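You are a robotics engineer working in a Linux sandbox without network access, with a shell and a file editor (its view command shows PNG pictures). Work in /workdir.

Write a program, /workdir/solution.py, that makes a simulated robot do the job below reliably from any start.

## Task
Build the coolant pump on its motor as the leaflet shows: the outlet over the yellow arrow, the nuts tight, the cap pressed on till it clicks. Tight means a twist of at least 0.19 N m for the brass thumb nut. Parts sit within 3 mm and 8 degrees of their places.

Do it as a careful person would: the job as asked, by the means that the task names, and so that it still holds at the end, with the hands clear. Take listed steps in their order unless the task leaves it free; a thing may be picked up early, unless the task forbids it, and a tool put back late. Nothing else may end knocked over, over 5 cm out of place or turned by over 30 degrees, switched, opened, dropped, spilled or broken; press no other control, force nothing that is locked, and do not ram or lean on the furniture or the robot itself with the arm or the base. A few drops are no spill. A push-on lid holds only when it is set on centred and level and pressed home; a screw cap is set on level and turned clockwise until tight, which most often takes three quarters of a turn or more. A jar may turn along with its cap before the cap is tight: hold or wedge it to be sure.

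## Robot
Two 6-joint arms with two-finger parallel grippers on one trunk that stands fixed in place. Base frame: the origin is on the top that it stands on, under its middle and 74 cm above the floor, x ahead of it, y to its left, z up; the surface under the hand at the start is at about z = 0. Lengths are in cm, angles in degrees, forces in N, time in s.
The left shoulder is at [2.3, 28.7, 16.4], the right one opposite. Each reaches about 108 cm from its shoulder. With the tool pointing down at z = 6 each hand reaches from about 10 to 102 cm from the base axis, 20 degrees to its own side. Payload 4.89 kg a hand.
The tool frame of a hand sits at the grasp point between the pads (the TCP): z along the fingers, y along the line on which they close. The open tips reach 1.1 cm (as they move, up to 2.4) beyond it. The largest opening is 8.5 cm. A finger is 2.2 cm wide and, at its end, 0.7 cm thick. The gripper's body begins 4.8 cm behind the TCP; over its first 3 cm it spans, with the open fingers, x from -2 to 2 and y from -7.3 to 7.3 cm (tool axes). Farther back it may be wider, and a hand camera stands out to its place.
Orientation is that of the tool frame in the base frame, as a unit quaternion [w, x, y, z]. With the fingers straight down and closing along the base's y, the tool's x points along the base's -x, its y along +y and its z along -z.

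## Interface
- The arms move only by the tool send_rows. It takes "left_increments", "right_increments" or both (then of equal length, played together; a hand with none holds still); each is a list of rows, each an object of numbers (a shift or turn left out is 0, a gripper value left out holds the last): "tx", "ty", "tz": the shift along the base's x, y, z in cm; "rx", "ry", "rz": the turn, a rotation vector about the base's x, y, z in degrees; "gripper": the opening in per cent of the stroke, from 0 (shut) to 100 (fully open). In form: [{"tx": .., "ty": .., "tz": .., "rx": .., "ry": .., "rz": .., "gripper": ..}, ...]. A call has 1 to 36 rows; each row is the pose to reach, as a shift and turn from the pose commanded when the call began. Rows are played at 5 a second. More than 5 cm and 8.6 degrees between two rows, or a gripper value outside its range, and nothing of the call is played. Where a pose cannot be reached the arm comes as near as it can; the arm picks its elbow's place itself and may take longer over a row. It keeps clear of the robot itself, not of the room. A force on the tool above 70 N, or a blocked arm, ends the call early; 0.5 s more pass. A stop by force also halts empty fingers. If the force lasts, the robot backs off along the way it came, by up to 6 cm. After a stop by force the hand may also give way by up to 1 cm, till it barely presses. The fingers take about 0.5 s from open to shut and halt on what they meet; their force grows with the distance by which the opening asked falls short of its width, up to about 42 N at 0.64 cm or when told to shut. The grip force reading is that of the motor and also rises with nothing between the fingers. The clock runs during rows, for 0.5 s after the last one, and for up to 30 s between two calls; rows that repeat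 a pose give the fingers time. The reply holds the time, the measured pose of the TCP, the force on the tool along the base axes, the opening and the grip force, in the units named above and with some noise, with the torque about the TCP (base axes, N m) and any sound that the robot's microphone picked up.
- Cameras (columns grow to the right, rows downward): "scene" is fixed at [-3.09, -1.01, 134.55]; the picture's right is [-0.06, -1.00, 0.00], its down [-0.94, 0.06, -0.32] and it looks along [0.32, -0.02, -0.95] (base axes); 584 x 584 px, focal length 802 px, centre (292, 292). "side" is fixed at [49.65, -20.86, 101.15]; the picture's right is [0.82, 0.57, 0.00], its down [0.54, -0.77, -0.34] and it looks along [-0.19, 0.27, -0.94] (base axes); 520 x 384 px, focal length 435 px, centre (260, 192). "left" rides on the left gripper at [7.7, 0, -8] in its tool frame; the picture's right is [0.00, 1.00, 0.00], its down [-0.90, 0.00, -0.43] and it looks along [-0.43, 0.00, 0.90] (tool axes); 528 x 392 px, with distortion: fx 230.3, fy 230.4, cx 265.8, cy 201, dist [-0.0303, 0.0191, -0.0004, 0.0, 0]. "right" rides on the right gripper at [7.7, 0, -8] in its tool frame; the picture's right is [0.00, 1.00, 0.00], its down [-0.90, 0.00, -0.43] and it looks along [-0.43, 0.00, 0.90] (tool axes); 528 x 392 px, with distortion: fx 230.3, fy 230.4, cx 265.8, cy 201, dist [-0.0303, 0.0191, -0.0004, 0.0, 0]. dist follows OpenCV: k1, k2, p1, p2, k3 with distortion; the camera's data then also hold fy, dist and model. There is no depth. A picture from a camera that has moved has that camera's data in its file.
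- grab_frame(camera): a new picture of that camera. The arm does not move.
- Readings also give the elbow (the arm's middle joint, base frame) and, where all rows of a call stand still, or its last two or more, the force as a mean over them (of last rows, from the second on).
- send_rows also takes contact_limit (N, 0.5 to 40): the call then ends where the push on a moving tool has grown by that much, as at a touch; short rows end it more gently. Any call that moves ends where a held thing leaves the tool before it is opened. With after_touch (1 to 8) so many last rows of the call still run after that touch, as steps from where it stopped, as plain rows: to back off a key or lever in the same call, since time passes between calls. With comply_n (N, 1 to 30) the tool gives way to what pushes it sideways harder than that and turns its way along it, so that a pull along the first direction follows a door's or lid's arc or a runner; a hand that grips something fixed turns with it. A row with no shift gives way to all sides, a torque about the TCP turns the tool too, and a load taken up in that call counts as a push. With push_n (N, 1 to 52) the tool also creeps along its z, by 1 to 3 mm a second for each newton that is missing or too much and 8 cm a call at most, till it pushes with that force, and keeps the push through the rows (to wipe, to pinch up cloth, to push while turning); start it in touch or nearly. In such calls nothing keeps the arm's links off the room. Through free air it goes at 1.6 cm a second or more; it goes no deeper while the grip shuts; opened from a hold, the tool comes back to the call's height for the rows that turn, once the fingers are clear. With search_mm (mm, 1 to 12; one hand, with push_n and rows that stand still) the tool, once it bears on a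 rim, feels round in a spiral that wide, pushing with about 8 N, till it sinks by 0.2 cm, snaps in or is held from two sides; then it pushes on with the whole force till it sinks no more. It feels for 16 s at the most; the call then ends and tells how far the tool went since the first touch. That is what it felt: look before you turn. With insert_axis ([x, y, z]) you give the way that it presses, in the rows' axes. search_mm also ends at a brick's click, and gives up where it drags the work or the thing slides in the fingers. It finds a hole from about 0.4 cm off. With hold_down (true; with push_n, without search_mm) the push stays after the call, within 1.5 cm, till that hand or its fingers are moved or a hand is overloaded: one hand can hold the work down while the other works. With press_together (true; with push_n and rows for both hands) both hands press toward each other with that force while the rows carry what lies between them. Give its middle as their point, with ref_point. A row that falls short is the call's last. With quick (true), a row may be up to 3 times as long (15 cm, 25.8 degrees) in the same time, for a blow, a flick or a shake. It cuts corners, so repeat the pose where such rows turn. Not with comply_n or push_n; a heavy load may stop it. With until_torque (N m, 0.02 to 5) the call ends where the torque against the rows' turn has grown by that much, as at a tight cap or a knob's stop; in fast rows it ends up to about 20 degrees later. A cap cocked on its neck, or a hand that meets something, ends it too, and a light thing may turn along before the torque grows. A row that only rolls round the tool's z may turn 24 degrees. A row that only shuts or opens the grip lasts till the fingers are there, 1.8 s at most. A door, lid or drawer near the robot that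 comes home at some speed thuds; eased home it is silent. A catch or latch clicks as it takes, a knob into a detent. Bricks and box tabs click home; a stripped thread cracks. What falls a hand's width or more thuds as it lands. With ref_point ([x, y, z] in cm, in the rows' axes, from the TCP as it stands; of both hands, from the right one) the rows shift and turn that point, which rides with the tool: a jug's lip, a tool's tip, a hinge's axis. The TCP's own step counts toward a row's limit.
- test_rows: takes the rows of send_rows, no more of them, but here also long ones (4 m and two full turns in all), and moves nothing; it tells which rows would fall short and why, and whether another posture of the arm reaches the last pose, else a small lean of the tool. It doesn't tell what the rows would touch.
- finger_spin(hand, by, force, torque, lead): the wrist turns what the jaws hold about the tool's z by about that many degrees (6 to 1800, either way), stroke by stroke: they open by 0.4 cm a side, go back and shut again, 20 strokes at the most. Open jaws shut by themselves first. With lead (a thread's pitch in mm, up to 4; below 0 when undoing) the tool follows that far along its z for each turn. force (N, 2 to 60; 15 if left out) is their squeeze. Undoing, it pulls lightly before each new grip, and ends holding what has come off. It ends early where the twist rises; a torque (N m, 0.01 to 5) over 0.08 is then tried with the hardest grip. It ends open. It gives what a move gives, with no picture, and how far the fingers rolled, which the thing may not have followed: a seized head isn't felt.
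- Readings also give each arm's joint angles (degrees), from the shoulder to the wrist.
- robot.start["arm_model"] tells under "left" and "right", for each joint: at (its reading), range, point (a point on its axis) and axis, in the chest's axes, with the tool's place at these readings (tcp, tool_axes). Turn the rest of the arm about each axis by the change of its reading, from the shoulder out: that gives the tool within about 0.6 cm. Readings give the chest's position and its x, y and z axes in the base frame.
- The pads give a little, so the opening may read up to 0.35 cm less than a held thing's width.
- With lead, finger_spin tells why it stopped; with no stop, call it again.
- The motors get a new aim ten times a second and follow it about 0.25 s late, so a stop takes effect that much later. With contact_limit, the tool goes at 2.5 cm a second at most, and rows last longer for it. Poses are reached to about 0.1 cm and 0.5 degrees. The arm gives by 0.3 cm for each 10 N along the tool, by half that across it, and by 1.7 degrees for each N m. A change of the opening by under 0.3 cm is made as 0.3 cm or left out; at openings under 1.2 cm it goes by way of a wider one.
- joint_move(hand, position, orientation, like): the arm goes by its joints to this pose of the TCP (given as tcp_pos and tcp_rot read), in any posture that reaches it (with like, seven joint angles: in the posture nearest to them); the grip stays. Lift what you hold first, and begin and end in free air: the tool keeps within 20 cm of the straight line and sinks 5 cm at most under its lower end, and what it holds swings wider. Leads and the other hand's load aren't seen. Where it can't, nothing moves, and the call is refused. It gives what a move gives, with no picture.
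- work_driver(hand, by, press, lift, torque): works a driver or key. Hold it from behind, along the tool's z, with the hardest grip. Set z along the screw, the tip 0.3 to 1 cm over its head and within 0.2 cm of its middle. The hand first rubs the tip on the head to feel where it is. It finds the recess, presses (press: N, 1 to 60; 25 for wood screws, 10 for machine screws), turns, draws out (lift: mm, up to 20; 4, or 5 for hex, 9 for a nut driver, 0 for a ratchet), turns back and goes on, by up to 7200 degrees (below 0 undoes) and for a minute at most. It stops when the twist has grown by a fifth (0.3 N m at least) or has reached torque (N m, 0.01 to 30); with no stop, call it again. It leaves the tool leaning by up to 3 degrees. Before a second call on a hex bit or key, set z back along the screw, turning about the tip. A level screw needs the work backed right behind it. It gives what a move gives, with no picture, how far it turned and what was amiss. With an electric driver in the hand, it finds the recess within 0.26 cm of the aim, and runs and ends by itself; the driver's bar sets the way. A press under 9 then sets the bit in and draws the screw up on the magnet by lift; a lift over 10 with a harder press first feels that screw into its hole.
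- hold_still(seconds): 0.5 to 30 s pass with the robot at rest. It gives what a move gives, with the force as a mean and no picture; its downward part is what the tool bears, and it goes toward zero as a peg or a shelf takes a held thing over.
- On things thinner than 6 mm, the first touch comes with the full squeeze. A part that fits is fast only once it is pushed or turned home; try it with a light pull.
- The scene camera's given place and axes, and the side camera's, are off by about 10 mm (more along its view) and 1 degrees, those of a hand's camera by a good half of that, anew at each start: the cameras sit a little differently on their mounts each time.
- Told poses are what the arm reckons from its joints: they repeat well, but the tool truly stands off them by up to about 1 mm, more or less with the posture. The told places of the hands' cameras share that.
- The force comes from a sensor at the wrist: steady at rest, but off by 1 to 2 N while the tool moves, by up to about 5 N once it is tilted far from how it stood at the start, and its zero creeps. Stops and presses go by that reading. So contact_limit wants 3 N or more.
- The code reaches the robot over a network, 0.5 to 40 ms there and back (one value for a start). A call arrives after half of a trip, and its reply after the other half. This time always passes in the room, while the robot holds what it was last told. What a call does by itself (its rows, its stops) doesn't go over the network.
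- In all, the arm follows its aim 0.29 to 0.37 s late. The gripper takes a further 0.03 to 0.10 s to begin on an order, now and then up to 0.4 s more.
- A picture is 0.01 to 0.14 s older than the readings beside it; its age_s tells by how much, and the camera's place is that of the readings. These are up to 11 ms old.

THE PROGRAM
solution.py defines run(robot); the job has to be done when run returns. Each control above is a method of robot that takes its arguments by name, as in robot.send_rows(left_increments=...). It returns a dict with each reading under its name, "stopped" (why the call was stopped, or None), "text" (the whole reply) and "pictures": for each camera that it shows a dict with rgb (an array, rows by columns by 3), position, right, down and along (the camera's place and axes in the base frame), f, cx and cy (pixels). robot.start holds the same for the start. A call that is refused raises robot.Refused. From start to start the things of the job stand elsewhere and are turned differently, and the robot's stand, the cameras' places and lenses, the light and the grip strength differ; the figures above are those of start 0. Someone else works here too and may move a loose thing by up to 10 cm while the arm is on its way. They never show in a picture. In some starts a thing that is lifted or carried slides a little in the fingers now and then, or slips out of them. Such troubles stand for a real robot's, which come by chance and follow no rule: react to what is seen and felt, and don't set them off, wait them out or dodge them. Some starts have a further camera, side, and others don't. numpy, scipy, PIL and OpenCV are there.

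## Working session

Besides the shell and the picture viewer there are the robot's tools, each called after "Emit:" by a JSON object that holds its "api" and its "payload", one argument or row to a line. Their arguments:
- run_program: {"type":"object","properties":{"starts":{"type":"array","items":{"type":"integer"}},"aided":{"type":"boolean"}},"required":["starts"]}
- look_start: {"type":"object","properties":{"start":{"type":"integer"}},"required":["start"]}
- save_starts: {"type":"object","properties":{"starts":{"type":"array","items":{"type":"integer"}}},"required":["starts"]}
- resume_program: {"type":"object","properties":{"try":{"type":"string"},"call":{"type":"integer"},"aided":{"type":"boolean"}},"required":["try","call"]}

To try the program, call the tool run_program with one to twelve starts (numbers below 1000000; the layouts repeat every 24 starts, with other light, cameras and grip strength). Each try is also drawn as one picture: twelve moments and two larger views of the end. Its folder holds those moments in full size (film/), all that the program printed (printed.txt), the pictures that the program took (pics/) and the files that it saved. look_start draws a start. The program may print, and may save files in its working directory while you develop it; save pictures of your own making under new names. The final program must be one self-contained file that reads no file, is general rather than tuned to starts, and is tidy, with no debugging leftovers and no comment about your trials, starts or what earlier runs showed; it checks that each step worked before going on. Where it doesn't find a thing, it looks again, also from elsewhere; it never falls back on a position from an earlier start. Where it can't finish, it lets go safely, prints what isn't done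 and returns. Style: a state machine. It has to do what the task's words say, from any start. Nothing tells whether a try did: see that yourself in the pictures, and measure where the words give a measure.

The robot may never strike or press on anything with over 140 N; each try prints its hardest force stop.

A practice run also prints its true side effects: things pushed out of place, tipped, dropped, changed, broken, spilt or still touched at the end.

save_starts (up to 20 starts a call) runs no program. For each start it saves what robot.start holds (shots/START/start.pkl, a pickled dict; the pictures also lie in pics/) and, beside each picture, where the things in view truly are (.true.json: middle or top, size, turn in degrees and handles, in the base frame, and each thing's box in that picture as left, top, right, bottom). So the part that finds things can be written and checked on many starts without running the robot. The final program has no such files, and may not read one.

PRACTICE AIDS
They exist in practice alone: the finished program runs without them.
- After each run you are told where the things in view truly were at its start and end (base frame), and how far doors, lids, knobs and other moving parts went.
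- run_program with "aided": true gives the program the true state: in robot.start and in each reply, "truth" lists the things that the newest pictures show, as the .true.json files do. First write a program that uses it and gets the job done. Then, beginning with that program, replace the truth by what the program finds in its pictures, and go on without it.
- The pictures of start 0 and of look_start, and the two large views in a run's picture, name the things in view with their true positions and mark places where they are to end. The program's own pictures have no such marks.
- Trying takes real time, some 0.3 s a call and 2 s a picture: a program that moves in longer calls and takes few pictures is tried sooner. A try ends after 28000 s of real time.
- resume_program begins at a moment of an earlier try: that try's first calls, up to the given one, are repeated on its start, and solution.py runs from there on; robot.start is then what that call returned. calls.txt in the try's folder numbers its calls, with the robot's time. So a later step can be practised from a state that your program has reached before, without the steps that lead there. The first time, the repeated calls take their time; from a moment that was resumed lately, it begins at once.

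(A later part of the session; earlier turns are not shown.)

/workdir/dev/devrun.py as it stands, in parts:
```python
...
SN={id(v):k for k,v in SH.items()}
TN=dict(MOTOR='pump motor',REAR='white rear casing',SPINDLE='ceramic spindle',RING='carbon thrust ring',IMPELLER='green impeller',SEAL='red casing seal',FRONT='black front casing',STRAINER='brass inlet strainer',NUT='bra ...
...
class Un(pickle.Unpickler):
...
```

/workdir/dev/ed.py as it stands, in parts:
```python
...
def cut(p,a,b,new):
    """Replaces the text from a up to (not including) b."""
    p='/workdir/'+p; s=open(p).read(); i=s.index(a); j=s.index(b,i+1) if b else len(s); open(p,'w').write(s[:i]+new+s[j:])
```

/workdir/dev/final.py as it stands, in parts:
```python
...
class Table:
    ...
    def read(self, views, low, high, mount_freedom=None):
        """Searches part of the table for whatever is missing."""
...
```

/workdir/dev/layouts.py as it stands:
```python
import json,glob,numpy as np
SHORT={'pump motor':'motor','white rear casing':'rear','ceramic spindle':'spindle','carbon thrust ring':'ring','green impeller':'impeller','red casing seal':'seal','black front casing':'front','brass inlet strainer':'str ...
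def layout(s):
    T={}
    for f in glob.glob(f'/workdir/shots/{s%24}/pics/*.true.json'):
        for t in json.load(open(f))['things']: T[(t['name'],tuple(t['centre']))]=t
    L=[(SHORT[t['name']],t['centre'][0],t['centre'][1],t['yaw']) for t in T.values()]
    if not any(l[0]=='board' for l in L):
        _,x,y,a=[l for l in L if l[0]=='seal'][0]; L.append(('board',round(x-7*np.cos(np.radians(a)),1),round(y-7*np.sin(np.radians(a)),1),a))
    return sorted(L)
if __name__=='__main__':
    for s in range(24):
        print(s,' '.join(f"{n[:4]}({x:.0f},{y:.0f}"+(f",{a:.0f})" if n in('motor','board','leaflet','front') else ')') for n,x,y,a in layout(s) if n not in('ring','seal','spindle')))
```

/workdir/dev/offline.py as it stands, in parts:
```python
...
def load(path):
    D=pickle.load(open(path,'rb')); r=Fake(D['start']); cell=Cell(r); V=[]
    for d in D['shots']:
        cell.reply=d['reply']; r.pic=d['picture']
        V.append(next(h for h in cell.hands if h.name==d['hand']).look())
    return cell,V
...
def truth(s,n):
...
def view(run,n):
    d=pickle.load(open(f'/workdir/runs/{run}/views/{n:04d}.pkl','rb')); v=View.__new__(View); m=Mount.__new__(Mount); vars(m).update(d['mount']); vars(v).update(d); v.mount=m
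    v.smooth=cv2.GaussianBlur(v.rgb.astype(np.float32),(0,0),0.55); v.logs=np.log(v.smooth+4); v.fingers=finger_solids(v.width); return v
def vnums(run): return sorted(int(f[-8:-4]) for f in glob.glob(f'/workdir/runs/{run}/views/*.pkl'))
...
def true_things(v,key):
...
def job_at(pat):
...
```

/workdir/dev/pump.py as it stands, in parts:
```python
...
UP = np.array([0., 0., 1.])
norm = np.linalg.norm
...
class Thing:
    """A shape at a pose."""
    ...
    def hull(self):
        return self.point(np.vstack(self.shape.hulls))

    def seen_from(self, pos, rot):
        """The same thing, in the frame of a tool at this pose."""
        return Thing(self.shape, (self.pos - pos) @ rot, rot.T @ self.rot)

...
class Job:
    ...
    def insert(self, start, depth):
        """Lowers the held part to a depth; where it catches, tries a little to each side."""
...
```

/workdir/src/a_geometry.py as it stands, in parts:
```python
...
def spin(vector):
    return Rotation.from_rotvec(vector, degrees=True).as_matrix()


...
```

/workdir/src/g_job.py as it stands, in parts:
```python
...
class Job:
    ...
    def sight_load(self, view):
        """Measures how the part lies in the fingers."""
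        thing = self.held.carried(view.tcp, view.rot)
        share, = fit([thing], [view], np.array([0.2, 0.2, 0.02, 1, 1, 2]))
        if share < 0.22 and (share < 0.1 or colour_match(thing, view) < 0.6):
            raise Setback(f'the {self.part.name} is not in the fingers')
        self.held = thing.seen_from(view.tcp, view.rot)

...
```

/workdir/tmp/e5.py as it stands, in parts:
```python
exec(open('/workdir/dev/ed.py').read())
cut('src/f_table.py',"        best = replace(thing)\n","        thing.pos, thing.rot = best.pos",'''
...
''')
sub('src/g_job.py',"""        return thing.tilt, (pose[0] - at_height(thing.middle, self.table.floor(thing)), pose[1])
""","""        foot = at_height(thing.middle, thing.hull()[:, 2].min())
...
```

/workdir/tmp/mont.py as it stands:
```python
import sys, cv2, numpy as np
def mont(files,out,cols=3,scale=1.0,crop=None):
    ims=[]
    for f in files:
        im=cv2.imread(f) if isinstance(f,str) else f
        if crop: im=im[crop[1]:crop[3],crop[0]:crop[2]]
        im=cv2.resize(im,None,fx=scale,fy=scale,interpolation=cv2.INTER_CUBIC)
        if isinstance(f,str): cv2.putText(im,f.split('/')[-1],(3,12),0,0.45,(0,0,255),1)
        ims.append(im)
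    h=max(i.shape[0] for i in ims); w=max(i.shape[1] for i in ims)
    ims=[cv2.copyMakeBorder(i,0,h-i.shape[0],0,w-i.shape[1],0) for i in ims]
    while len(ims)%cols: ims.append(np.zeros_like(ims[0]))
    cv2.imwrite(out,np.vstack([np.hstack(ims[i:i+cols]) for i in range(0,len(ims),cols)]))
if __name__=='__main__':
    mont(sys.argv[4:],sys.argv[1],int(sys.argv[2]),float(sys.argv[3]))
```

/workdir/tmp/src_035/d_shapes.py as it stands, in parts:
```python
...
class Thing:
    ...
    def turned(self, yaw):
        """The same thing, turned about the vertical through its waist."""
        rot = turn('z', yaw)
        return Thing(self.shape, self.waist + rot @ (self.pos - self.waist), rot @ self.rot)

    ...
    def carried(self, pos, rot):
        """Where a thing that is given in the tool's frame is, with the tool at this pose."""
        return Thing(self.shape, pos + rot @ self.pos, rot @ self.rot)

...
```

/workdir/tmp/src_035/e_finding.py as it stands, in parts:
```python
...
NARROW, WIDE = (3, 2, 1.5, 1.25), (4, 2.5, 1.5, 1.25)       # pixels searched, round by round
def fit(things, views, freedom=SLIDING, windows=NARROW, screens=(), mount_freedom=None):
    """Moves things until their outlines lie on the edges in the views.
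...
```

```bash
cd /workdir; sed -n 130,210p src/e_finding.py; cat > tmp/t9.py <<'E'
import sys; sys.path.insert(0,'/workdir/dev')
from offline import *
run='035_start64'
job=job_at(run+'/ck/0250_place')
F=np.array([0.2, 0.2, 0.02, 1, 1, 2])
held=job.held
for n in (251,254,257,356,359,362):
    v=view(run,n); out=[]
    for yaw in (0,-6,6,-12,12):
        for W in (None,WIDE):
            t=held.carried(v.tcp,v.rot).turned(yaw)
            q,=fit([t],[v],F,*([W] if W else [])); out.append(f'{q:.2f}/{t.yaw:.1f}')
    print(n,true_things(v,'FRONT')[0].yaw,*out)
E
python3 tmp/t9.py; grep -n "def turned" -A4 src/d_shapes.py
```

```text
              + along[:, None, None] * np.array([[-1], [0], [1]]))
    profile = np.stack([ndimage.map_coordinates(view.smooth[..., c], probes.T[::-1], order=1,
                                                mode='nearest').T.mean(-1) for c in range(3)], -1)
    rise = norm(profile[:, 4:] - profile[:, :-4], axis=-1)
    before, peak, after, steps = rise[:, :-2], rise[:, 1:-1], rise[:, 2:], steps[3:-3]
    merit = ((peak >= before) & (peak > after)) * peak * np.exp(-(steps / window) ** 2)
    best = np.arange(len(points)), merit.argmax(1)
    offset = steps[best[1]] + 0.125 * np.clip(
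        (before - after)[best] / np.minimum((before - 2 * peak + after)[best], -1e-6), -1, 1)
    strength = np.clip((peak[best] - 4) / 12, 0, 1) * (merit[best] > 0)
    return points, np.einsum('nij,nj->ni', slopes, across), offset, strength


SLIDING, TUMBLING = np.array([[1, 1, 0, 0, 0, 10], [0.5, 0.5, 0.4, 10, 10, 10]])
NARROW, WIDE = (3, 2, 1.5, 1.25), (4, 2.5, 1.5, 1.25)       # pixels searched, round by round


def fit(things, views, freedom=SLIDING, windows=NARROW, screens=(), mount_freedom=None):
    """Moves things until their outlines lie on the edges in the views.

    freedom tells how far each may be off along and about the base's axes; with mount_freedom the
    cameras are corrected too. Returns, per thing, the share of its outline that was confirmed.
    """
    mounts = list(dict.fromkeys(view.mount for view in views)) if mount_freedom is not None else []
    spread = np.concatenate([freedom] * len(things) + [mount_freedom] * len(mounts))
    moved = np.zeros(len(spread))
    for window in windows:
        blocks, offsets, strengths, owners = [], [], [], []
        for (k, thing), view in itertools.product(enumerate(things), views):
            points, slopes, offset, strength = trace(
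                thing, view, window, [other for other in screens if other is not thing])
            block = np.zeros((len(points), len(things) + len(mounts), 6))
            block[:, k] = np.c_[slopes, np.radians(np.cross(points - thing.pos, slopes))]
            if mounts:
                block[:, len(things) + mounts.index(view.mount)] = -np.c_[
                    slopes @ view.rot, np.radians(np.cross(points - view.eye, slopes)) @ view.axes]
            blocks.append(block.reshape(len(points), len(spread)) * spread)
            offsets.append(offset)
            strengths.append(strength)
            owners.append(np.full(len(points), k))
        rows, offsets, strengths, owners = map(np.concatenate, (blocks, offsets, strengths, owners))
        step, miss = np.zeros(len(spread)), offsets
        for scale in (window, window / 2, 0.5, 0.4):
            weighted = rows.T * strengths / (1 + (miss / scale) ** 2)
            step = np.linalg.solve(weighted @ rows + np.eye(len(spread)), weighted @ offsets - moved)
            miss = offsets - rows @ step
        moved += step
        changes = (step * spread).reshape(-1, 6)
        for thing, change in zip(things, changes):
            thing.pos, thing.rot = thing.pos + change[:3], spin(change[3:]) @ thing.rot
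        for mount, change in zip(mounts, changes[len(things):]):
            mount.error = mount.error + change
    confirmed = strengths * (np.abs(miss) < 0.6)
    return [confirmed[owners == k].sum() / max((owners == k).sum(), 25) for k in range(len(things))]


def evidence(thing, views, screens):
    """Counts the points of an outline that lie on edges, less a part of those that do not."""
    traces = (trace(thing, view, 1.25, screens) for view in views)
    return sum((strength * (np.abs(offset) < 0.6) - 0.25).sum() for *_, offset, strength in traces)


def colour_match(thing, view, screens=()):
    """How well the picture has the thing's colours where they would be, from 0 to 1."""
    points, colours = thing.shape.swatches(thing.local(view.eye))
    points = thing.point(points)
    seen = view.sees(points, screens)
    pixels = view.project(points).round().astype(int)
    shares = [view.share(colour)[tuple(pixels[seen & (colours == colour)].T[::-1])]
              for colour in set(colours)]
    return sum(map(np.sum, shares)) / max(seen.sum(), 2)


def confirm(thing, view, screens=(), **options):
    """Fits a thing to a view. Returns the share of its outline found, or 0 if it is not there."""
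    share, = fit([thing], [view], screens=screens, **options)
    return share * (share > 0.6 or share > 0.25 and colour_match(thing, view, screens) > 0.3)
251 -89.00000000000001 0.63/-89.3 0.63/-89.3 0.36/-94.6 0.37/-94.5 0.38/-82.7 0.38/-82.7 0.37/-101.4 0.35/-101.2 0.31/-76.2 0.32/-75.9
254 69.0 0.57/68.8 0.56/68.8 0.30/62.0 0.31/61.8 0.35/75.2 0.34/75.3 0.35/57.7 0.36/57.6 0.31/80.2 0.31/80.2
257 74.0 0.34/67.1 0.34/67.1 0.35/61.9 0.37/61.6 0.60/73.8 0.60/73.8 0.39/56.0 0.39/56.0 0.35/80.6 0.34/80.4
356 18.0 0.33/13.8 0.33/13.9 0.35/7.9 0.33/7.5 0.61/20.7 0.61/20.7 0.21/2.1 0.22/3.6 0.26/24.7 0.28/24.2
359 76.0 0.38/69.0 0.38/69.0 0.30/63.2 0.31/63.0 0.56/76.5 0.56/76.5 0.32/57.7 0.28/57.5 0.31/82.0 0.31/81.9
362 76.0 0.32/69.4 0.30/69.6 0.32/62.9 0.34/62.5 0.58/76.4 0.58/76.4 0.30/57.3 0.30/57.3 0.34/82.1 0.34/82.1
164:    def turned(self, yaw):
165-        """The same thing, turned about the vertical through its waist."""
166-        rot = turn('z', yaw)
167-        return Thing(self.shape, self.waist + rot @ (self.pos - self.waist), rot @ self.rot)
168-
```

```bash
cd /workdir; cat > tmp/t10.py <<'E'
import glob,re,os,numpy as np
pat=re.compile(r'^\s*(\d+)\s+\S+\s+fit (\w+) 1v q (\S+) \[(\S+) (\S+) (\S+)\] moved \[(\S+) (\S+) (\S+)\] yaw (\S+) tilt (\S+) true (\S+) (\S+) z\[(\S+), (\S+)\] yaw (\S+) tilt (\S+)')
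n=0
for f in sorted(glob.glob('/workdir/runs/03*/log.txt')+glob.glob('/workdir/runs/02[5-9]*/log.txt')):
    st=None; prev=None; shown=0
    for l in open(f):
        if 'STATE' in l: st=l.split()[3]; prev=None; shown=0
        m=pat.match(l)
        if st=='place' and m and m[2]!='PUMP':
            v=list(map(float,m.groups()[2:])); q,x,y,z,mx,my,mz,yaw,tilt,tx,ty,z0,z1,tyaw,ttilt=v; n+=1
            e=np.hypot(x-tx,y-ty); dy=(yaw-tyaw+180)%360-180 if m[2]=='FRONT' else 0
            if ttilt<15 and e<3 and (e>0.3 or abs(z-z0)>0.22 or abs(tilt-ttilt)>2.5 or abs(dy)>2.5 or np.linalg.norm([mx,my,mz])>0.25) and shown<2:
                shown+=1
                print(f.split('/')[-2],m[1],m[2],f'q {q} e {e:.2f} dz {z-z0:.2f} tilt {tilt:.1f}/{ttilt:.0f} dyaw {dy:.0f} moved',mx,my,mz)
print(n)
E
python3 tmp/t10.py | tail -60
```

```text
027_start3 174 IMPELLER q 0.36 e 0.16 dz 0.25 tilt 0.6/0 dyaw 0 moved 0.02 -0.11 -0.01
027_start3 177 IMPELLER q 0.35 e 0.14 dz 0.28 tilt 0.3/0 dyaw 0 moved -0.05 0.02 -0.01
029_start16 252 FRONT q 0.35 e 0.16 dz 0.40 tilt 1.4/2 dyaw 2 moved -0.05 -0.1 0.01
029_start4 163 IMPELLER q 0.36 e 0.17 dz 0.26 tilt 0.8/1 dyaw 0 moved 0.15 0.01 -0.01
029_start4 166 IMPELLER q 0.37 e 0.11 dz 0.23 tilt 0.5/1 dyaw 0 moved 0.01 0.01 -0.01
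034_start52 432 NUT q 0.46 e 0.05 dz 0.12 tilt 0.3/9 dyaw 0 moved 0.02 0.04 0.0
034_start52 435 NUT q 0.34 e 0.04 dz 0.20 tilt 0.1/8 dyaw 0 moved -0.06 -0.02 -0.0
034_start54 243 FRONT q 0.53 e 0.08 dz 0.23 tilt 0.5/1 dyaw 0 moved 0.0 0.01 0.02
034_start54 246 FRONT q 0.56 e 0.09 dz 0.22 tilt 0.7/1 dyaw -0 moved 0.01 -0.01 0.02
035_start58 218 FRONT q 0.46 e 0.16 dz 0.46 tilt 2.1/3 dyaw -0 moved 0.1 -0.05 -0.02
035_start64 257 FRONT q 0.37 e 0.17 dz 0.10 tilt 0.2/1 dyaw -7 moved 0.01 -0.03 0.01
035_start64 359 FRONT q 0.42 e 0.13 dz 0.04 tilt 0.7/0 dyaw -7 moved -0.02 -0.02 0.01
035_start64 362 FRONT q 0.37 e 0.15 dz 0.07 tilt 0.3/0 dyaw -8 moved 0.0 -0.0 0.01
035_start64 467 FRONT q 0.39 e 0.13 dz 0.09 tilt 0.6/0 dyaw -8 moved -0.03 -0.02 0.01
035_start64 470 FRONT q 0.38 e 0.16 dz 0.09 tilt 0.2/0 dyaw -9 moved 0.01 -0.02 0.01
1530
```

```bash
cd /workdir; cat > tmp/t11.py <<'E'
import sys; sys.path.insert(0,'/workdir/dev')
from offline import *
import devrun
F=np.array([0.2, 0.2, 0.02, 1, 1, 2]); n=0; gains=[]
runs=sorted(glob.glob('/workdir/runs/03[245]_*'))+['/workdir/runs/027_start3','/workdir/runs/029_start16','/workdir/runs/029_start4']
for d in runs[int(sys.argv[1])::2]:
    run=os.path.basename(d); cks=sorted(glob.glob(d+'/ck/*.pkl')); nums=[int(os.path.basename(f)[:4]) for f in cks]; V=vnums(run)
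    for f,a in zip(cks,nums):
        if not f.endswith('_place.pkl'): continue
        b=min([x for x in nums if x>a],default=9999)
        try: D=devrun.Un(open(f,'rb')).load()
        except Exception: continue
        held=D['held']; key=devrun.SN[id(held.shape)]
        for m in [m for m in V if a<m<=b][:3]:
            v=view(run,m); t=held.carried(v.tcp,v.rot); opts=[('same',t)]
            if not t.shape.round: opts+=[(f'yaw{y}',t.turned(y)) for y in (-12,-6,6,12)]
            opts+=[(f'tip{y}',Thing(t.shape,t.waist+spin(y*v.rot[:,1])@(t.pos-t.waist),spin(y*v.rot[:,1])@t.rot)) for y in (-8,8)]
            opts+=[('down',Thing(t.shape,t.pos-.35*UP,t.rot))]
            res=[(fit([x],[v],F)[0],nm,x) for nm,x in opts]; n+=1
            best=max(res[1:],key=lambda r:r[0]); g=best[0]-res[0][0]; gains.append(g)
            if g>0.07:
                T=[x for x in (v.truth['things'] if isinstance(v.truth,dict) else v.truth) if x['name']==TN[key]]
                T=min(T,key=lambda x:norm(np.array(x['centre'])-t.middle)) if T else None
                print(run,m,key,best[1],f'{res[0][0]:.2f}->{best[0]:.2f}',T and f"dz {t.hull()[:,2].min()-T['foot_top_z'][0]:.2f}->{best[2].hull()[:,2].min()-T['foot_top_z'][0]:.2f} tilt {t.tilt:.0f}->{best[2].tilt:.0f}/{T['tilt']}",flush=True)
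            held=t.seen_from(v.tcp,v.rot)
print(n)
E
python3 tmp/t11.py 0 > tmp/d0.txt & python3 tmp/t11.py 1 > tmp/d1.txt; wait; sort -k3,4 tmp/d0.txt tmp/d1.txt | cut -c5-110 | head -90
```

```text
start63 737 CAP tip-8 0.56->0.64 dz 0.03->-0.17 tilt 0->8/0
start16 252 FRONT yaw-6 0.35->0.62 dz 0.31->0.29 tilt 1->2/2
start64 257 FRONT yaw6 0.37->0.63 dz 0.08->0.06 tilt 0->0/1
start64 356 FRONT yaw6 0.36->0.68 dz 1.41->1.35 tilt 30->30/30
start64 359 FRONT yaw6 0.42->0.63 dz -0.02->0.01 tilt 1->0/0
start64 362 FRONT yaw6 0.37->0.61 dz 0.04->0.04 tilt 0->0/0
start64 464 FRONT yaw6 0.37->0.58 dz 1.49->1.36 tilt 30->31/30
start64 467 FRONT yaw6 0.39->0.63 dz 0.05->0.05 tilt 1->0/0
start64 470 FRONT yaw6 0.38->0.64 dz 0.08->0.05 tilt 0->0/0
start3 174 IMPELLER down 0.36->0.43 dz 0.24->-0.08 tilt 1->0/0
start3 177 IMPELLER down 0.35->0.48 dz 0.28->-0.06 tilt 0->0/0
start4 163 IMPELLER down 0.34->0.44 dz 0.24->-0.08 tilt 1->0/1
start4 166 IMPELLER down 0.37->0.45 dz 0.22->-0.11 tilt 0->0/1
start52 432 NUT tip-8 0.46->0.61 dz 0.12->0.03 tilt 0->8/9
start52 435 NUT tip-8 0.34->0.49 dz 0.20->0.12 tilt 0->8/8
start52 438 NUT tip-8 0.36->0.52 dz 0.11->0.03 tilt 0->8/8
start50 128 RING down 0.36->0.47 dz 0.02->-0.33 tilt 0->0/0
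start56 171 RING down 0.35->0.46 dz -0.01->-0.36 tilt 1->0/0
start59 168 RING down 0.34->0.51 dz 0.05->-0.30 tilt 0->0/0
start3 147 RING tip-8 0.32->0.39 dz 0.02->-0.09 tilt 0->8/0
start36 118 RING tip-8 0.39->0.47 dz -0.03->-0.14 tilt 0->8/0
start46 124 RING tip-8 0.19->0.39 dz -0.02->-0.15 tilt 0->8/0
start50 131 RING tip-8 0.39->0.55 dz 0.01->-0.11 tilt 0->8/0
start52 119 RING tip-8 0.32->0.40 dz 0.05->-0.08 tilt 0->8/0
start57 143 RING tip-8 0.25->0.42 dz -0.04->-0.17 tilt 0->8/0
start57 149 RING tip-8 0.34->0.51 dz 0.02->-0.11 tilt 0->8/0
start59 121 RING tip-8 0.30->0.42 dz -0.04->-0.17 tilt 0->8/0
start59 124 RING tip-8 0.35->0.43 dz -0.02->-0.14 tilt 0->8/0
start59 127 RING tip-8 0.21->0.46 dz 0.01->-0.11 tilt 0->8/0
start59 171 RING tip-8 0.33->0.44 dz -0.02->-0.14 tilt 0->8/0
start3 150 RING tip8 0.28->0.42 dz 0.05->-0.07 tilt 0->8/0
start3 200 RING tip8 0.36->0.49 dz -0.02->-0.14 tilt 0->8/0
start16 147 RING tip8 0.35->0.46 dz 0.00->-0.12 tilt 0->8/0
start16 194 RING tip8 0.36->0.43 dz -0.01->-0.14 tilt 0->8/0
start4 119 RING tip8 0.34->0.44 dz -0.03->-0.15 tilt 0->8/0
start4 123 RING tip8 0.22->0.38 dz -0.03->-0.14 tilt 0->8/0
start36 124 RING tip8 0.36->0.44 dz 0.01->-0.11 tilt 0->8/0
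start42 143 RING tip8 0.46->0.56 dz -0.03->-0.16 tilt 0->8/1
start42 195 RING tip8 0.30->0.46 dz 0.04->-0.08 tilt 0->8/1
start42 198 RING tip8 0.37->0.51 dz -0.02->-0.15 tilt 0->8/1
start42 201 RING tip8 0.43->0.53 dz 0.03->-0.09 tilt 0->8/1
start44 125 RING tip8 0.32->0.48 dz -0.03->-0.15 tilt 0->8/0
start44 171 RING tip8 0.42->0.56 dz -0.01->-0.13 tilt 0->8/0
start44 174 RING tip8 0.30->0.53 dz 0.02->-0.10 tilt 0->8/0
start44 177 RING tip8 0.34->0.53 dz -0.01->-0.13 tilt 0->8/0
start46 192 RING tip8 0.38->0.53 dz -0.00->-0.13 tilt 0->8/0
start46 195 RING tip8 0.36->0.48 dz 0.02->-0.11 tilt 0->8/0
start48 176 RING tip8 0.42->0.63 dz 0.03->-0.10 tilt 0->8/0
start49 126 RING tip8 0.40->0.47 dz -0.03->-0.15 tilt 0->8/0
start51 196 RING tip8 0.44->0.53 dz 0.05->-0.07 tilt 0->8/0
start51 199 RING tip8 0.42->0.53 dz 0.05->-0.08 tilt 0->8/0
start52 123 RING tip8 0.35->0.48 dz 0.07->-0.05 tilt 0->8/0
start54 189 RING tip8 0.34->0.41 dz -0.01->-0.14 tilt 0->8/0
start54 192 RING tip8 0.38->0.46 dz -0.01->-0.14 tilt 0->8/0
start55 176 RING tip8 0.31->0.46 dz -0.00->-0.13 tilt 0->8/0
start56 121 RING tip8 0.51->0.60 dz -0.02->-0.14 tilt 0->8/0
start56 124 RING tip8 0.40->0.53 dz -0.00->-0.13 tilt 0->8/0
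start57 146 RING tip8 0.28->0.38 dz -0.03->-0.16 tilt 0->8/0
start57 190 RING tip8 0.24->0.41 dz -0.02->-0.15 tilt 0->8/0
start59 165 RING tip8 0.42->0.50 dz -0.00->-0.13 tilt 0->8/0
start62 172 RING tip8 0.32->0.49 dz -0.04->-0.17 tilt 0->8/0
start64 117 RING tip8 0.30->0.48 dz -0.04->-0.17 tilt 0->8/0
start64 121 RING tip8 0.43->0.56 dz -0.04->-0.16 tilt 0->8/0
start64 124 RING tip8 0.33->0.47 dz -0.01->-0.13 tilt 0->8/0
start64 202 RING tip8 0.32->0.50 dz -0.00->-0.13 tilt 0->8/0
start36 99 SPINDLE down 0.67->0.75 dz 0.02->-0.33 tilt 1->1/1
start42 118 SPINDLE down 0.77->0.88 dz 0.00->-0.34 tilt 1->0/0
start49 101 SPINDLE down 0.45->0.56 dz -0.04->-0.39 tilt 0->0/1
start49 98 SPINDLE down 0.84->0.99 dz -0.04->-0.38 tilt 1->0/0
start50 101 SPINDLE down 0.68->0.77 dz 0.01->-0.34 tilt 0->0/1
start56 102 SPINDLE down 0.72->0.81 dz 0.01->-0.34 tilt 0->1/1
start56 96 SPINDLE down 0.83->0.93 dz -0.00->-0.35 tilt 1->0/0
start58 95 SPINDLE down 0.80->0.92 dz -0.09->-0.43 tilt 1->0/0
start58 98 SPINDLE down 0.42->0.56 dz -0.03->-0.38 tilt 0->1/1
start59 99 SPINDLE down 0.74->0.93 dz 0.01->-0.33 tilt 0->0/1
start61 99 SPINDLE down 0.61->0.75 dz 0.02->-0.33 tilt 1->0/0
start4 96 SPINDLE tip-8 0.80->0.88 dz 0.04->0.02 tilt 1->8/1
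start41 97 SPINDLE tip-8 0.65->0.73 dz 0.03->0.01 tilt 1->8/0
start51 124 SPINDLE tip-8 0.68->0.77 dz -0.04->-0.06 tilt 1->8/0
start52 96 SPINDLE tip-8 0.75->0.86 dz 0.01->-0.01 tilt 1->8/0
start57 120 SPINDLE tip-8 0.66->0.86 dz 0.00->-0.02 tilt 1->8/0
start61 96 SPINDLE tip-8 0.67->0.78 dz 0.01->-0.02 tilt 0->8/0
start49 529 STRAINER down 0.72->0.83 dz -0.04->-0.38 tilt 0->1/0
start51 555 STRAINER down 0.71->0.78 dz -0.05->-0.40 tilt 0->1/0
start56 622 STRAINER down 0.69->0.77 dz -0.08->-0.43 tilt 0->1/0
start57 601 STRAINER down 0.71->0.84 dz 0.04->-0.31 tilt 0->0/0
start57 605 STRAINER down 0.75->0.82 dz -0.02->-0.37 tilt 0->1/0
```

```bash
cd /workdir; cat > tmp/e1.py <<'E'
exec(open('/workdir/dev/ed.py').read())
cut('src/g_job.py','''        """Measures how the part lies in the fingers."""''','''        if share < 0.22 and''','''        """Measures how the part lies in the fingers, where it may have slid or turned."""
        thing = self.held.carried(view.tcp, view.rot)
        trials = [thing.turned(yaw) for yaw in ((0,) if thing.shape.round else range(-16, 17, 4))]
        share, thing = max(((fit([trial], [view], np.array([0.2, 0.2, 0.02, 1, 1, 2]))[0], trial)
                            for trial in trials), key=lambda option: option[0])
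''')
E
python3 tmp/e1.py; sh dev/build.sh; grep -n "round" src/d_shapes.py; cat solution.py; cat dev/wrapper.py | head -5; awk 'length>105{print FILENAME": "FNR": "length}' dev/final.py; cp -r src tmp/src_036
```

```text
33:        self.round = not slabs and not any(at.any() for at, *_ in tubes)
import sys; sys.path.insert(0,'/workdir/dev')
import devrun
def run(robot): devrun.run(robot)
import sys; sys.path.insert(0,'/workdir/dev')
import devrun
def run(robot): devrun.run(robot)
dev/final.py: 1520: 106
dev/final.py: 1894: 106
```

Emit:
{"api": "run_program", "payload": {
  "starts": [85,81,93,86,92,73,95,90],
  "aided": true
}}

```text
start 85: the program ran to its end; ended at 920 s after 611 calls; force stops 0; side effects: none; picture: runs/036_start85/film.png
truly, at the start (base frame, cm): pump motor middle [21.7, 12.1, 8.9], turned -32.0 degrees; white rear casing middle [43.9, 29.0, 2.1], turned -146.0 degrees; ceramic spindle middle [30.1, 35.8, 3.4], turned -91.0 degrees; carbon thrust ring middle [28.0, 31.4, 1.7], turned -91.0 degrees; carbon thrust ring middle [32.2, 31.3, 1.7], turned -91.0 degrees; green impeller middle [17.7, 32.1, 1.5], turned -3.0 degrees; red casing seal middle [29.8, 24.8, 1.6], turned -91.0 degrees; black front casing middle [22.7, -13.8, 2.3], turned 29.0 degrees; brass inlet strainer middle [34.9, 16.9, 1.1], turned 156.0 degrees; brass thumb nut middle [45.6, 7.9, 0.8], turned 86.0 degrees; brass thumb nut middle [36.0, 0.2, 0.8], turned 50.0 degrees; brass thumb nut middle [38.4, 5.7, 0.8], turned -18.0 degrees; orange inlet cap middle [37.0, -28.2, 0.9], turned 92.0 degrees; pump leaflet middle [62.5, -1.7, 13.3], turned -91.0 degrees; pump parts board middle [30.0, 31.8, 1.1], turned -91.0 degrees
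truly, at the end (base frame, cm): pump motor middle [21.4, 11.9, 8.9], turned -35.0 degrees; white rear casing middle [21.5, 11.1, 11.5], turned 164.0 degrees; carbon thrust ring middle [21.5, 11.1, 14.4], turned -107.0 degrees; red casing seal middle [21.5, 11.1, 13.3], turned -95.0 degrees; black front casing middle [22.8, 11.7, 15.8], turned -35.0 degrees; brass inlet strainer middle [21.6, 11.1, 17.7], turned 74.0 degrees; brass thumb nut middle [24.1, 14.8, 16.8], turned 41.0 degrees; brass thumb nut middle [23.5, 7.0, 16.8], turned 55.0 degrees; brass thumb nut middle [17.1, 11.5, 16.8], turned 3.0 degrees; orange inlet cap middle [21.6, 11.2, 18.2], turned 101.0 degrees; pump parts board middle [30.0, 31.8, 1.1], turned -91.0 degrees
The pump is built.

start 81: the program ran to its end; ended at 1021 s after 714 calls; force stops 0; side effects: none; picture: runs/036_start81/film.png
truly, at the start (base frame, cm): pump motor middle [34.0, 19.8, 8.9], turned -179.0 degrees; white rear casing middle [13.5, 22.1, 2.1], turned 63.0 degrees; ceramic spindle middle [35.0, 43.0, 3.4], turned -90.0 degrees; carbon thrust ring middle [33.0, 38.5, 1.7], turned -90.0 degrees; carbon thrust ring middle [37.2, 38.5, 1.7], turned -90.0 degrees; green impeller middle [23.7, 51.6, 1.5], turned -175.0 degrees; red casing seal middle [35.0, 32.0, 1.6], turned -90.0 degrees; black front casing middle [18.4, -2.3, 2.3], turned -71.0 degrees; brass inlet strainer middle [43.1, 43.1, 1.1], turned -60.0 degrees; brass thumb nut middle [18.4, -13.6, 0.8], turned 28.0 degrees; brass thumb nut middle [47.7, 8.5, 0.8], turned 142.0 degrees; brass thumb nut middle [45.4, 13.1, 0.8], turned -89.0 degrees; orange inlet cap middle [29.5, 0.0, 0.9], turned 29.0 degrees; pump leaflet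 middle [61.8, 20.5, 13.3], turned -91.0 degrees; pump parts board middle [35.0, 39.0, 1.1], turned -90.0 degrees
truly, at the end (base frame, cm): pump motor middle [34.1, 20.6, 8.9], turned 168.0 degrees; white rear casing middle [33.6, 21.2, 11.5], turned 65.0 degrees; ceramic spindle middle [33.6, 21.2, 12.7], turned -153.0 degrees; carbon thrust ring middle [33.7, 21.2, 14.4], turned 153.0 degrees; carbon thrust ring middle [33.7, 21.2, 10.9], turned -101.0 degrees; green impeller middle [33.7, 21.2, 12.7], turned 32.0 degrees; red casing seal middle [33.7, 21.2, 13.3], turned -132.0 degrees; black front casing middle [32.9, 20.2, 15.8], turned 168.0 degrees; brass inlet strainer middle [33.7, 21.2, 17.7], turned -132.0 degrees; brass thumb nut middle [30.3, 24.2, 16.8], turned 20.0 degrees; brass thumb nut middle [37.9, 22.6, 16.8], turned 141.0 degrees; brass thumb nut middle [32.7, 16.8, 16.8], turned -142.0 degrees; orange inlet cap middle [33.7, 21.2, 18.2], turned 62.0 degrees; pump leaflet middle [61.8, 20.5, 13.3], turned -91.0 degrees; pump parts board middle [35.0, 39.0, 1.1], turned -90.0 degrees
Setback: stopped in row 4 (left hand): the held thing left the tool; the commanded pose is now the measured one.
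The pump is built.

start 93: the program ran to its end; ended at 1103 s after 696 calls; force stops 0; side effects: none; picture: runs/036_start93/film.png
truly, at the start (base frame, cm): pump motor middle [20.4, -32.5, 8.9], turned -131.0 degrees; white rear casing middle [41.8, -9.8, 2.1], turned -138.0 degrees; ceramic spindle middle [41.8, 23.7, 3.4], turned -90.0 degrees; carbon thrust ring middle [39.8, 19.2, 1.7], turned -90.0 degrees; carbon thrust ring middle [44.0, 19.2, 1.7], turned -90.0 degrees; green impeller middle [18.2, 24.0, 1.5], turned 155.0 degrees; red casing seal middle [41.8, 12.7, 1.6], turned -90.0 degrees; black front casing middle [15.4, 1.9, 2.3], turned 90.0 degrees; brass inlet strainer middle [26.9, 28.1, 1.1], turned -52.0 degrees; brass thumb nut middle [33.2, 5.8, 0.8], turned -84.0 degrees; brass thumb nut middle [35.7, -27.1, 0.8], turned 132.0 degrees; brass thumb nut middle [34.5, -9.3, 0.8], turned 103.0 degrees; orange inlet cap middle [27.7, -4.9, 0.9], turned -82.0 degrees; pump leaflet middle [67.7, 0.0, 13.3], turned -96.0 degrees; pump parts board middle [41.8, 19.7, 1.1], turned -90.0 degrees
truly, at the end (base frame, cm): pump motor middle [20.1, -32.6, 8.9], turned -141.0 degrees; white rear casing middle [19.4, -32.6, 11.5], turned -128.0 degrees; ceramic spindle middle [19.4, -32.6, 12.7], turned 138.0 degrees; carbon thrust ring middle [19.4, -32.7, 14.4], turned -142.0 degrees; carbon thrust ring middle [19.4, -32.6, 10.9], turned -156.0 degrees; green impeller middle [19.4, -32.7, 12.7], turned 86.0 degrees; red casing seal middle [19.4, -32.6, 13.3], turned -141.0 degrees; black front casing middle [19.6, -33.8, 15.8], turned -141.0 degrees; brass inlet strainer middle [19.3, -32.6, 17.7], turned -131.0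 degrees; brass thumb nut middle [14.9, -33.3, 16.8], turned -145.0 degrees; brass thumb nut middle [22.1, -36.1, 16.8], turned 71.0 degrees; brass thumb nut middle [20.9, -28.4, 16.8], turned 67.0 degrees; orange inlet cap middle [19.4, -32.6, 18.2], turned -128.0 degrees
Setback: the pump is not where it was.
Setback: the pump is not where it was.
The pump is built.

start 86: the program ran to its end; ended at 904 s after 651 calls; force stops 0; side effects: none; picture: runs/036_start86/film.png
truly, at the start (base frame, cm): pump motor middle [7.1, -14.6, 8.9], turned 146.0 degrees; white rear casing middle [42.9, -29.9, 2.1], turned 68.0 degrees; ceramic spindle middle [27.7, 15.9, 3.4], turned -102.0 degrees; carbon thrust ring middle [24.9, 11.9, 1.7], turned -102.0 degrees; carbon thrust ring middle [29.0, 11.0, 1.7], turned -102.0 degrees; green impeller middle [27.8, -20.1, 1.5], turned 99.0 degrees; red casing seal middle [25.5, 5.1, 1.6], turned -102.0 degrees; black front casing middle [18.2, -31.8, 2.3], turned 148.0 degrees; brass inlet strainer middle [40.5, 22.8, 1.1], turned -24.0 degrees; brass thumb nut middle [34.8, -15.0, 0.8], turned -44.0 degrees; brass thumb nut middle [35.9, -36.5, 0.8], turned 76.0 degrees; brass thumb nut middle [36.1, -3.3, 0.8], turned -105.0 degrees; orange inlet cap middle [26.8, -44.0, 0.9], turned 166.0 degrees; pump leaflet middle [63.2, -25.0, 13.3], turned -80.0 degrees
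truly, at the end (base frame, cm): pump motor middle [7.2, -14.7, 8.9], turned 145.0 degrees; white rear casing middle [7.0, -13.9, 11.5], turned 61.0 degrees; red casing seal middle [7.0, -13.9, 13.3], turned -94.0 degrees; black front casing middle [5.8, -14.5, 15.8], turned 145.0 degrees; brass inlet strainer middle [7.0, -14.0, 17.7], turned -17.0 degrees; brass thumb nut middle [11.4, -14.3, 16.8], turned -78.0 degrees; brass thumb nut middle [4.4, -17.6, 16.8], turned 29.0 degrees; brass thumb nut middle [5.1, -9.8, 16.8], turned -161.0 degrees; orange inlet cap middle [7.0, -14.0, 18.2], turned -169.0 degrees
The pump is built.

start 92: the program ran to its end; ended at 1161 s after 810 calls; force stops 0; side effects: none; picture: runs/036_start92/film.png
truly, at the start (base frame, cm): pump motor middle [30.1, 14.8, 8.9], turned -135.0 degrees; white rear casing middle [38.7, 38.8, 2.1], turned 53.0 degrees; ceramic spindle middle [49.0, 34.3, 3.4], turned -133.0 degrees; carbon thrust ring middle [44.5, 32.4, 1.7], turned -133.0 degrees; carbon thrust ring middle [47.5, 29.5, 1.7], turned -133.0 degrees; green impeller middle [46.2, 48.6, 1.5], turned -177.0 degrees; red casing seal middle [41.5, 26.3, 1.6], turned -133.0 degrees; black front casing middle [8.1, 17.2, 2.3], turned 38.0 degrees; brass inlet strainer middle [39.3, 10.1, 1.1], turned -160.0 degrees; brass thumb nut middle [25.5, -0.6, 0.8], turned 26.0 degrees; brass thumb nut middle [21.2, -7.4, 0.8], turned -120.0 degrees; brass thumb nut middle [13.5, 10.4, 0.8], turned 52.0 degrees; orange inlet cap middle [9.0, -4.2, 0.9], turned -138.0 degrees; pump leaflet middle [53.3, 0.4, 13.3], turned -142.0 degrees; pump parts board middle [46.3, 31.4, 1.1], turned -133.0 degrees
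truly, at the end (base frame, cm): pump motor middle [29.3, 15.5, 8.9], turned -157.0 degrees; white rear casing middle [28.5, 15.7, 11.5], turned -74.0 degrees; ceramic spindle middle [28.5, 15.8, 12.7], turned -169.0 degrees; carbon thrust ring middle [28.5, 15.8, 14.4], turned -175.0 degrees; carbon thrust ring middle [28.5, 15.8, 10.9], turned -125.0 degrees; green impeller middle [28.5, 15.8, 12.7], turned 36.0 degrees; red casing seal middle [28.5, 15.8, 13.3], turned 158.0 degrees; black front casing middle [28.4, 14.5, 15.8], turned -157.0 degrees; brass inlet strainer middle [28.5, 15.7, 17.7], turned 149.0 degrees; brass thumb nut middle [31.2, 19.3, 16.8], turned 31.0 degrees; brass thumb nut middle [30.3, 11.6, 16.8], turned -163.0 degrees; brass thumb nut middle [24.0, 16.2, 16.8], turned 39.0 degrees; orange inlet cap middle [28.5, 15.7, 18.2], turned 63.0 degrees; pump leaflet middle [53.3, 0.4, 13.3], turned -142.0 degrees; pump parts board middle [46.3, 31.4, 1.1], turned -133.0 degrees
Setback: stopped in row 4 (left hand): the held thing left the tool; the commanded pose is now the measured one.
Setback: stopped in row 3 (right hand): the held thing left the tool; the commanded pose is now the measured one.
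Setback: stopped in row 8 (right hand): the held thing left the tool; the commanded pose is now the measured one.
Setback: the right arm fell short.
Setback: stopped in row 5 (left hand): the held thing left the tool; the commanded pose is now the measured one.
The pump is built.

start 73: the program ran to its end; ended at 851 s after 598 calls; force stops 0; side effects: none; picture: runs/036_start73/film.png
truly, at the start (base frame, cm): pump motor middle [23.5, 12.5, 8.9], turned -93.0 degrees; white rear casing middle [22.5, 31.5, 2.1], turned 32.0 degrees; ceramic spindle middle [40.9, 38.3, 3.4], turned -87.0 degrees; carbon thrust ring middle [39.1, 33.7, 1.7], turned -87.0 degrees; carbon thrust ring middle [43.3, 33.9, 1.7], turned -87.0 degrees; green impeller middle [20.4, 45.6, 1.5], turned 177.0 degrees; red casing seal middle [41.4, 27.3, 1.6], turned -87.0 degrees; black front casing middle [23.2, -17.9, 2.3], turned 113.0 degrees; brass inlet strainer middle [51.4, 22.5, 1.1], turned 172.0 degrees; brass thumb nut middle [31.7, 20.2, 0.8], turned 177.0 degrees; brass thumb nut middle [40.8, -20.6, 0.8], turned -53.0 degrees; brass thumb nut middle [24.2, 1.1, 0.8], turned 121.0 degrees; orange inlet cap middle [39.7, 2.0, 0.9], turned 56.0 degrees; pump leaflet middle [69.6, 7.0, 13.3], turned -94.0 degrees; pump parts board middle [41.1, 34.3, 1.1], turned -87.0 degrees
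truly, at the end (base frame, cm): pump motor middle [23.8, 12.4, 8.9], turned -94.0 degrees; white rear casing middle [23.2, 11.8, 11.5], turned -32.0 degrees; ceramic spindle middle [23.1, 11.8, 12.7], turned -95.0 degrees; carbon thrust ring middle [23.1, 11.9, 14.4], turned -49.0 degrees; carbon thrust ring middle [23.1, 11.8, 10.9], turned -50.0 degrees; green impeller middle [23.1, 11.8, 12.7], turned -158.0 degrees; red casing seal middle [23.2, 11.8, 13.3], turned -52.0 degrees; black front casing middle [24.2, 11.2, 15.8], turned -94.0 degrees; brass inlet strainer middle [23.2, 11.8, 17.7], turned -166.0 degrees; brass thumb nut middle [20.7, 8.1, 16.8], turned 164.0 degrees; brass thumb nut middle [27.7, 11.5, 16.8], turned -57.0 degrees; brass thumb nut middle [21.2, 15.8, 16.8], turned 125.0 degrees; orange inlet cap middle [23.2, 11.9, 18.2], turned 83.0 degrees; pump parts board middle [41.1, 34.3, 1.1], turned -87.0 degrees
The pump is built.

start 95: the program ran to its end; ended at 431 s after 360 calls; force stops 0; side effects: none; picture: runs/036_start95/film.png
truly, at the start (base frame, cm): pump motor middle [11.2, -15.2, 8.9], turned 80.0 degrees; white rear casing middle [-6.7, -8.8, 2.1], turned -12.0 degrees; ceramic spindle middle [7.3, 8.0, 3.4], turned -44.0 degrees; carbon thrust ring middle [9.1, 3.4, 1.7], turned -44.0 degrees; carbon thrust ring middle [12.0, 6.5, 1.7], turned -44.0 degrees; green impeller middle [20.0, 7.8, 1.5], turned 56.0 degrees; red casing seal middle [15.2, 0.4, 1.6], turned -44.0 degrees; black front casing middle [30.6, -29.2, 2.3], turned 44.0 degrees; brass inlet strainer middle [28.5, -15.1, 1.1], turned 175.0 degrees; brass thumb nut middle [37.0, -17.5, 0.8], turned 115.0 degrees; brass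 thumb nut middle [25.1, -11.1, 0.8], turned -49.0 degrees; brass thumb nut middle [42.9, -28.5, 0.8], turned 73.0 degrees; orange inlet cap middle [39.5, -35.6, 0.9], turned 123.0 degrees; pump leaflet middle [48.6, 5.4, 13.3], turned -38.0 degrees
truly, at the end (base frame, cm): pump motor middle [11.2, -15.2, 8.9], turned 80.0 degrees; white rear casing middle [11.9, -14.7, 11.6], turned -7.0 degrees; ceramic spindle middle [18.9, 24.0, 2.8], turned -44.0 degrees; carbon thrust ring middle [9.1, 3.4, 1.7], turned -44.0 degrees; carbon thrust ring middle [12.0, 6.5, 1.7], turned -44.0 degrees; green impeller middle [20.0, 7.8, 1.5], turned 56.0 degrees; red casing seal middle [15.2, 0.4, 1.6], turned -44.0 degrees; black front casing middle [30.6, -29.2, 2.3], turned 44.0 degrees; brass inlet strainer middle [28.5, -15.1, 1.1], turned 175.0 degrees; brass thumb nut middle [37.0, -17.5, 0.8], turned 115.0 degrees; brass thumb nut middle [25.1, -11.1, 0.8], turned -49.0 degrees; brass thumb nut middle [42.9, -28.5, 0.8], turned 73.0 degrees; orange inlet cap middle [39.5, -35.6, 0.9], turned 123.0 degrees; pump parts board middle [10.2, 5.2, 1.1], turned -44.0 degrees; pump leaflet middle [48.6, 5.4, 13.3], turned -38.0 degrees
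Setback: the spindle is not in the fingers.
Setback: the spindle is not in the fingers.
Setback: the spindle is not in the fingers.
Setback: the spindle is not made out.
Setback: the spindle is not gripped as planned.
Setback: the spindle is not made out.
Setback: the spindle is not gripped as planned.
Setback: the spindle is not made out.
Setback: the spindle is not gripped as planned.
Not done: the spindle is not fitted.
Not done: the lower thrust ring is not fitted.
Not done: the impeller is not fitted.
Not done: the upper thrust ring is not fitted.
Not done: the seal is not fitted.
Not done: the front casing is not fitted.
Not done: the thumb nut 1 is not fitted.
Not done: the thumb nut 2 is not fitted.
Not done: the thumb nut 3 is not fitted.
Not done: the strainer is not fitted.
Not done: the cap is not fitted.

start 90: the program ran to its end; ended at 937 s after 620 calls; force stops 0; side effects: none; picture: runs/036_start90/film.png
truly, at the start (base frame, cm): pump motor middle [26.6, -7.6, 8.9], turned -132.0 degrees; white rear casing middle [19.2, 13.6, 2.1], turned -162.0 degrees; ceramic spindle middle [5.7, 8.5, 3.4], turned -44.0 degrees; carbon thrust ring middle [7.5, 4.0, 1.7], turned -44.0 degrees; carbon thrust ring middle [10.5, 7.0, 1.7], turned -44.0 degrees; green impeller middle [-2.6, -10.1, 1.5], turned -177.0 degrees; red casing seal middle [13.6, 0.9, 1.6], turned -44.0 degrees; black front casing middle [7.6, -20.1, 2.3], turned 139.0 degrees; brass inlet strainer middle [12.0, -12.4, 1.1], turned -165.0 degrees; brass thumb nut middle [32.2, -19.2, 0.8], turned 21.0 degrees; brass thumb nut middle [53.1, -37.3, 0.8], turned 22.0 degrees; brass thumb nut middle [48.4, -30.5, 0.8], turned -56.0 degrees; orange inlet cap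 middle [36.5, -35.0, 0.9], turned -125.0 degrees; pump leaflet middle [49.4, 0.7, 13.3], turned -47.0 degrees
truly, at the end (base frame, cm): pump motor middle [26.9, -7.1, 8.9], turned -131.0 degrees; white rear casing middle [26.1, -7.2, 11.5], turned -138.0 degrees; carbon thrust ring middle [26.1, -7.2, 10.9], turned -34.0 degrees; green impeller middle [26.0, -7.3, 12.7], turned 84.0 degrees; red casing seal middle [26.1, -7.2, 13.3], turned -56.0 degrees; black front casing middle [26.6, -8.4, 15.8], turned -131.0 degrees; brass thumb nut middle [21.9, -8.7, 16.8], turned 49.0 degrees; brass thumb nut middle [27.0, -2.8, 16.8], turned 66.0 degrees; brass thumb nut middle [29.5, -10.1, 16.8], turned -84.0 degrees; orange inlet cap middle [26.2, -7.2, 18.2], turned -94.0 degrees; pump leaflet middle [49.4, 0.7, 13.3], turned -47.0 degrees; pump parts board middle [8.6, 5.7, 1.1], turned -44.0 degrees
The pump is built.
```

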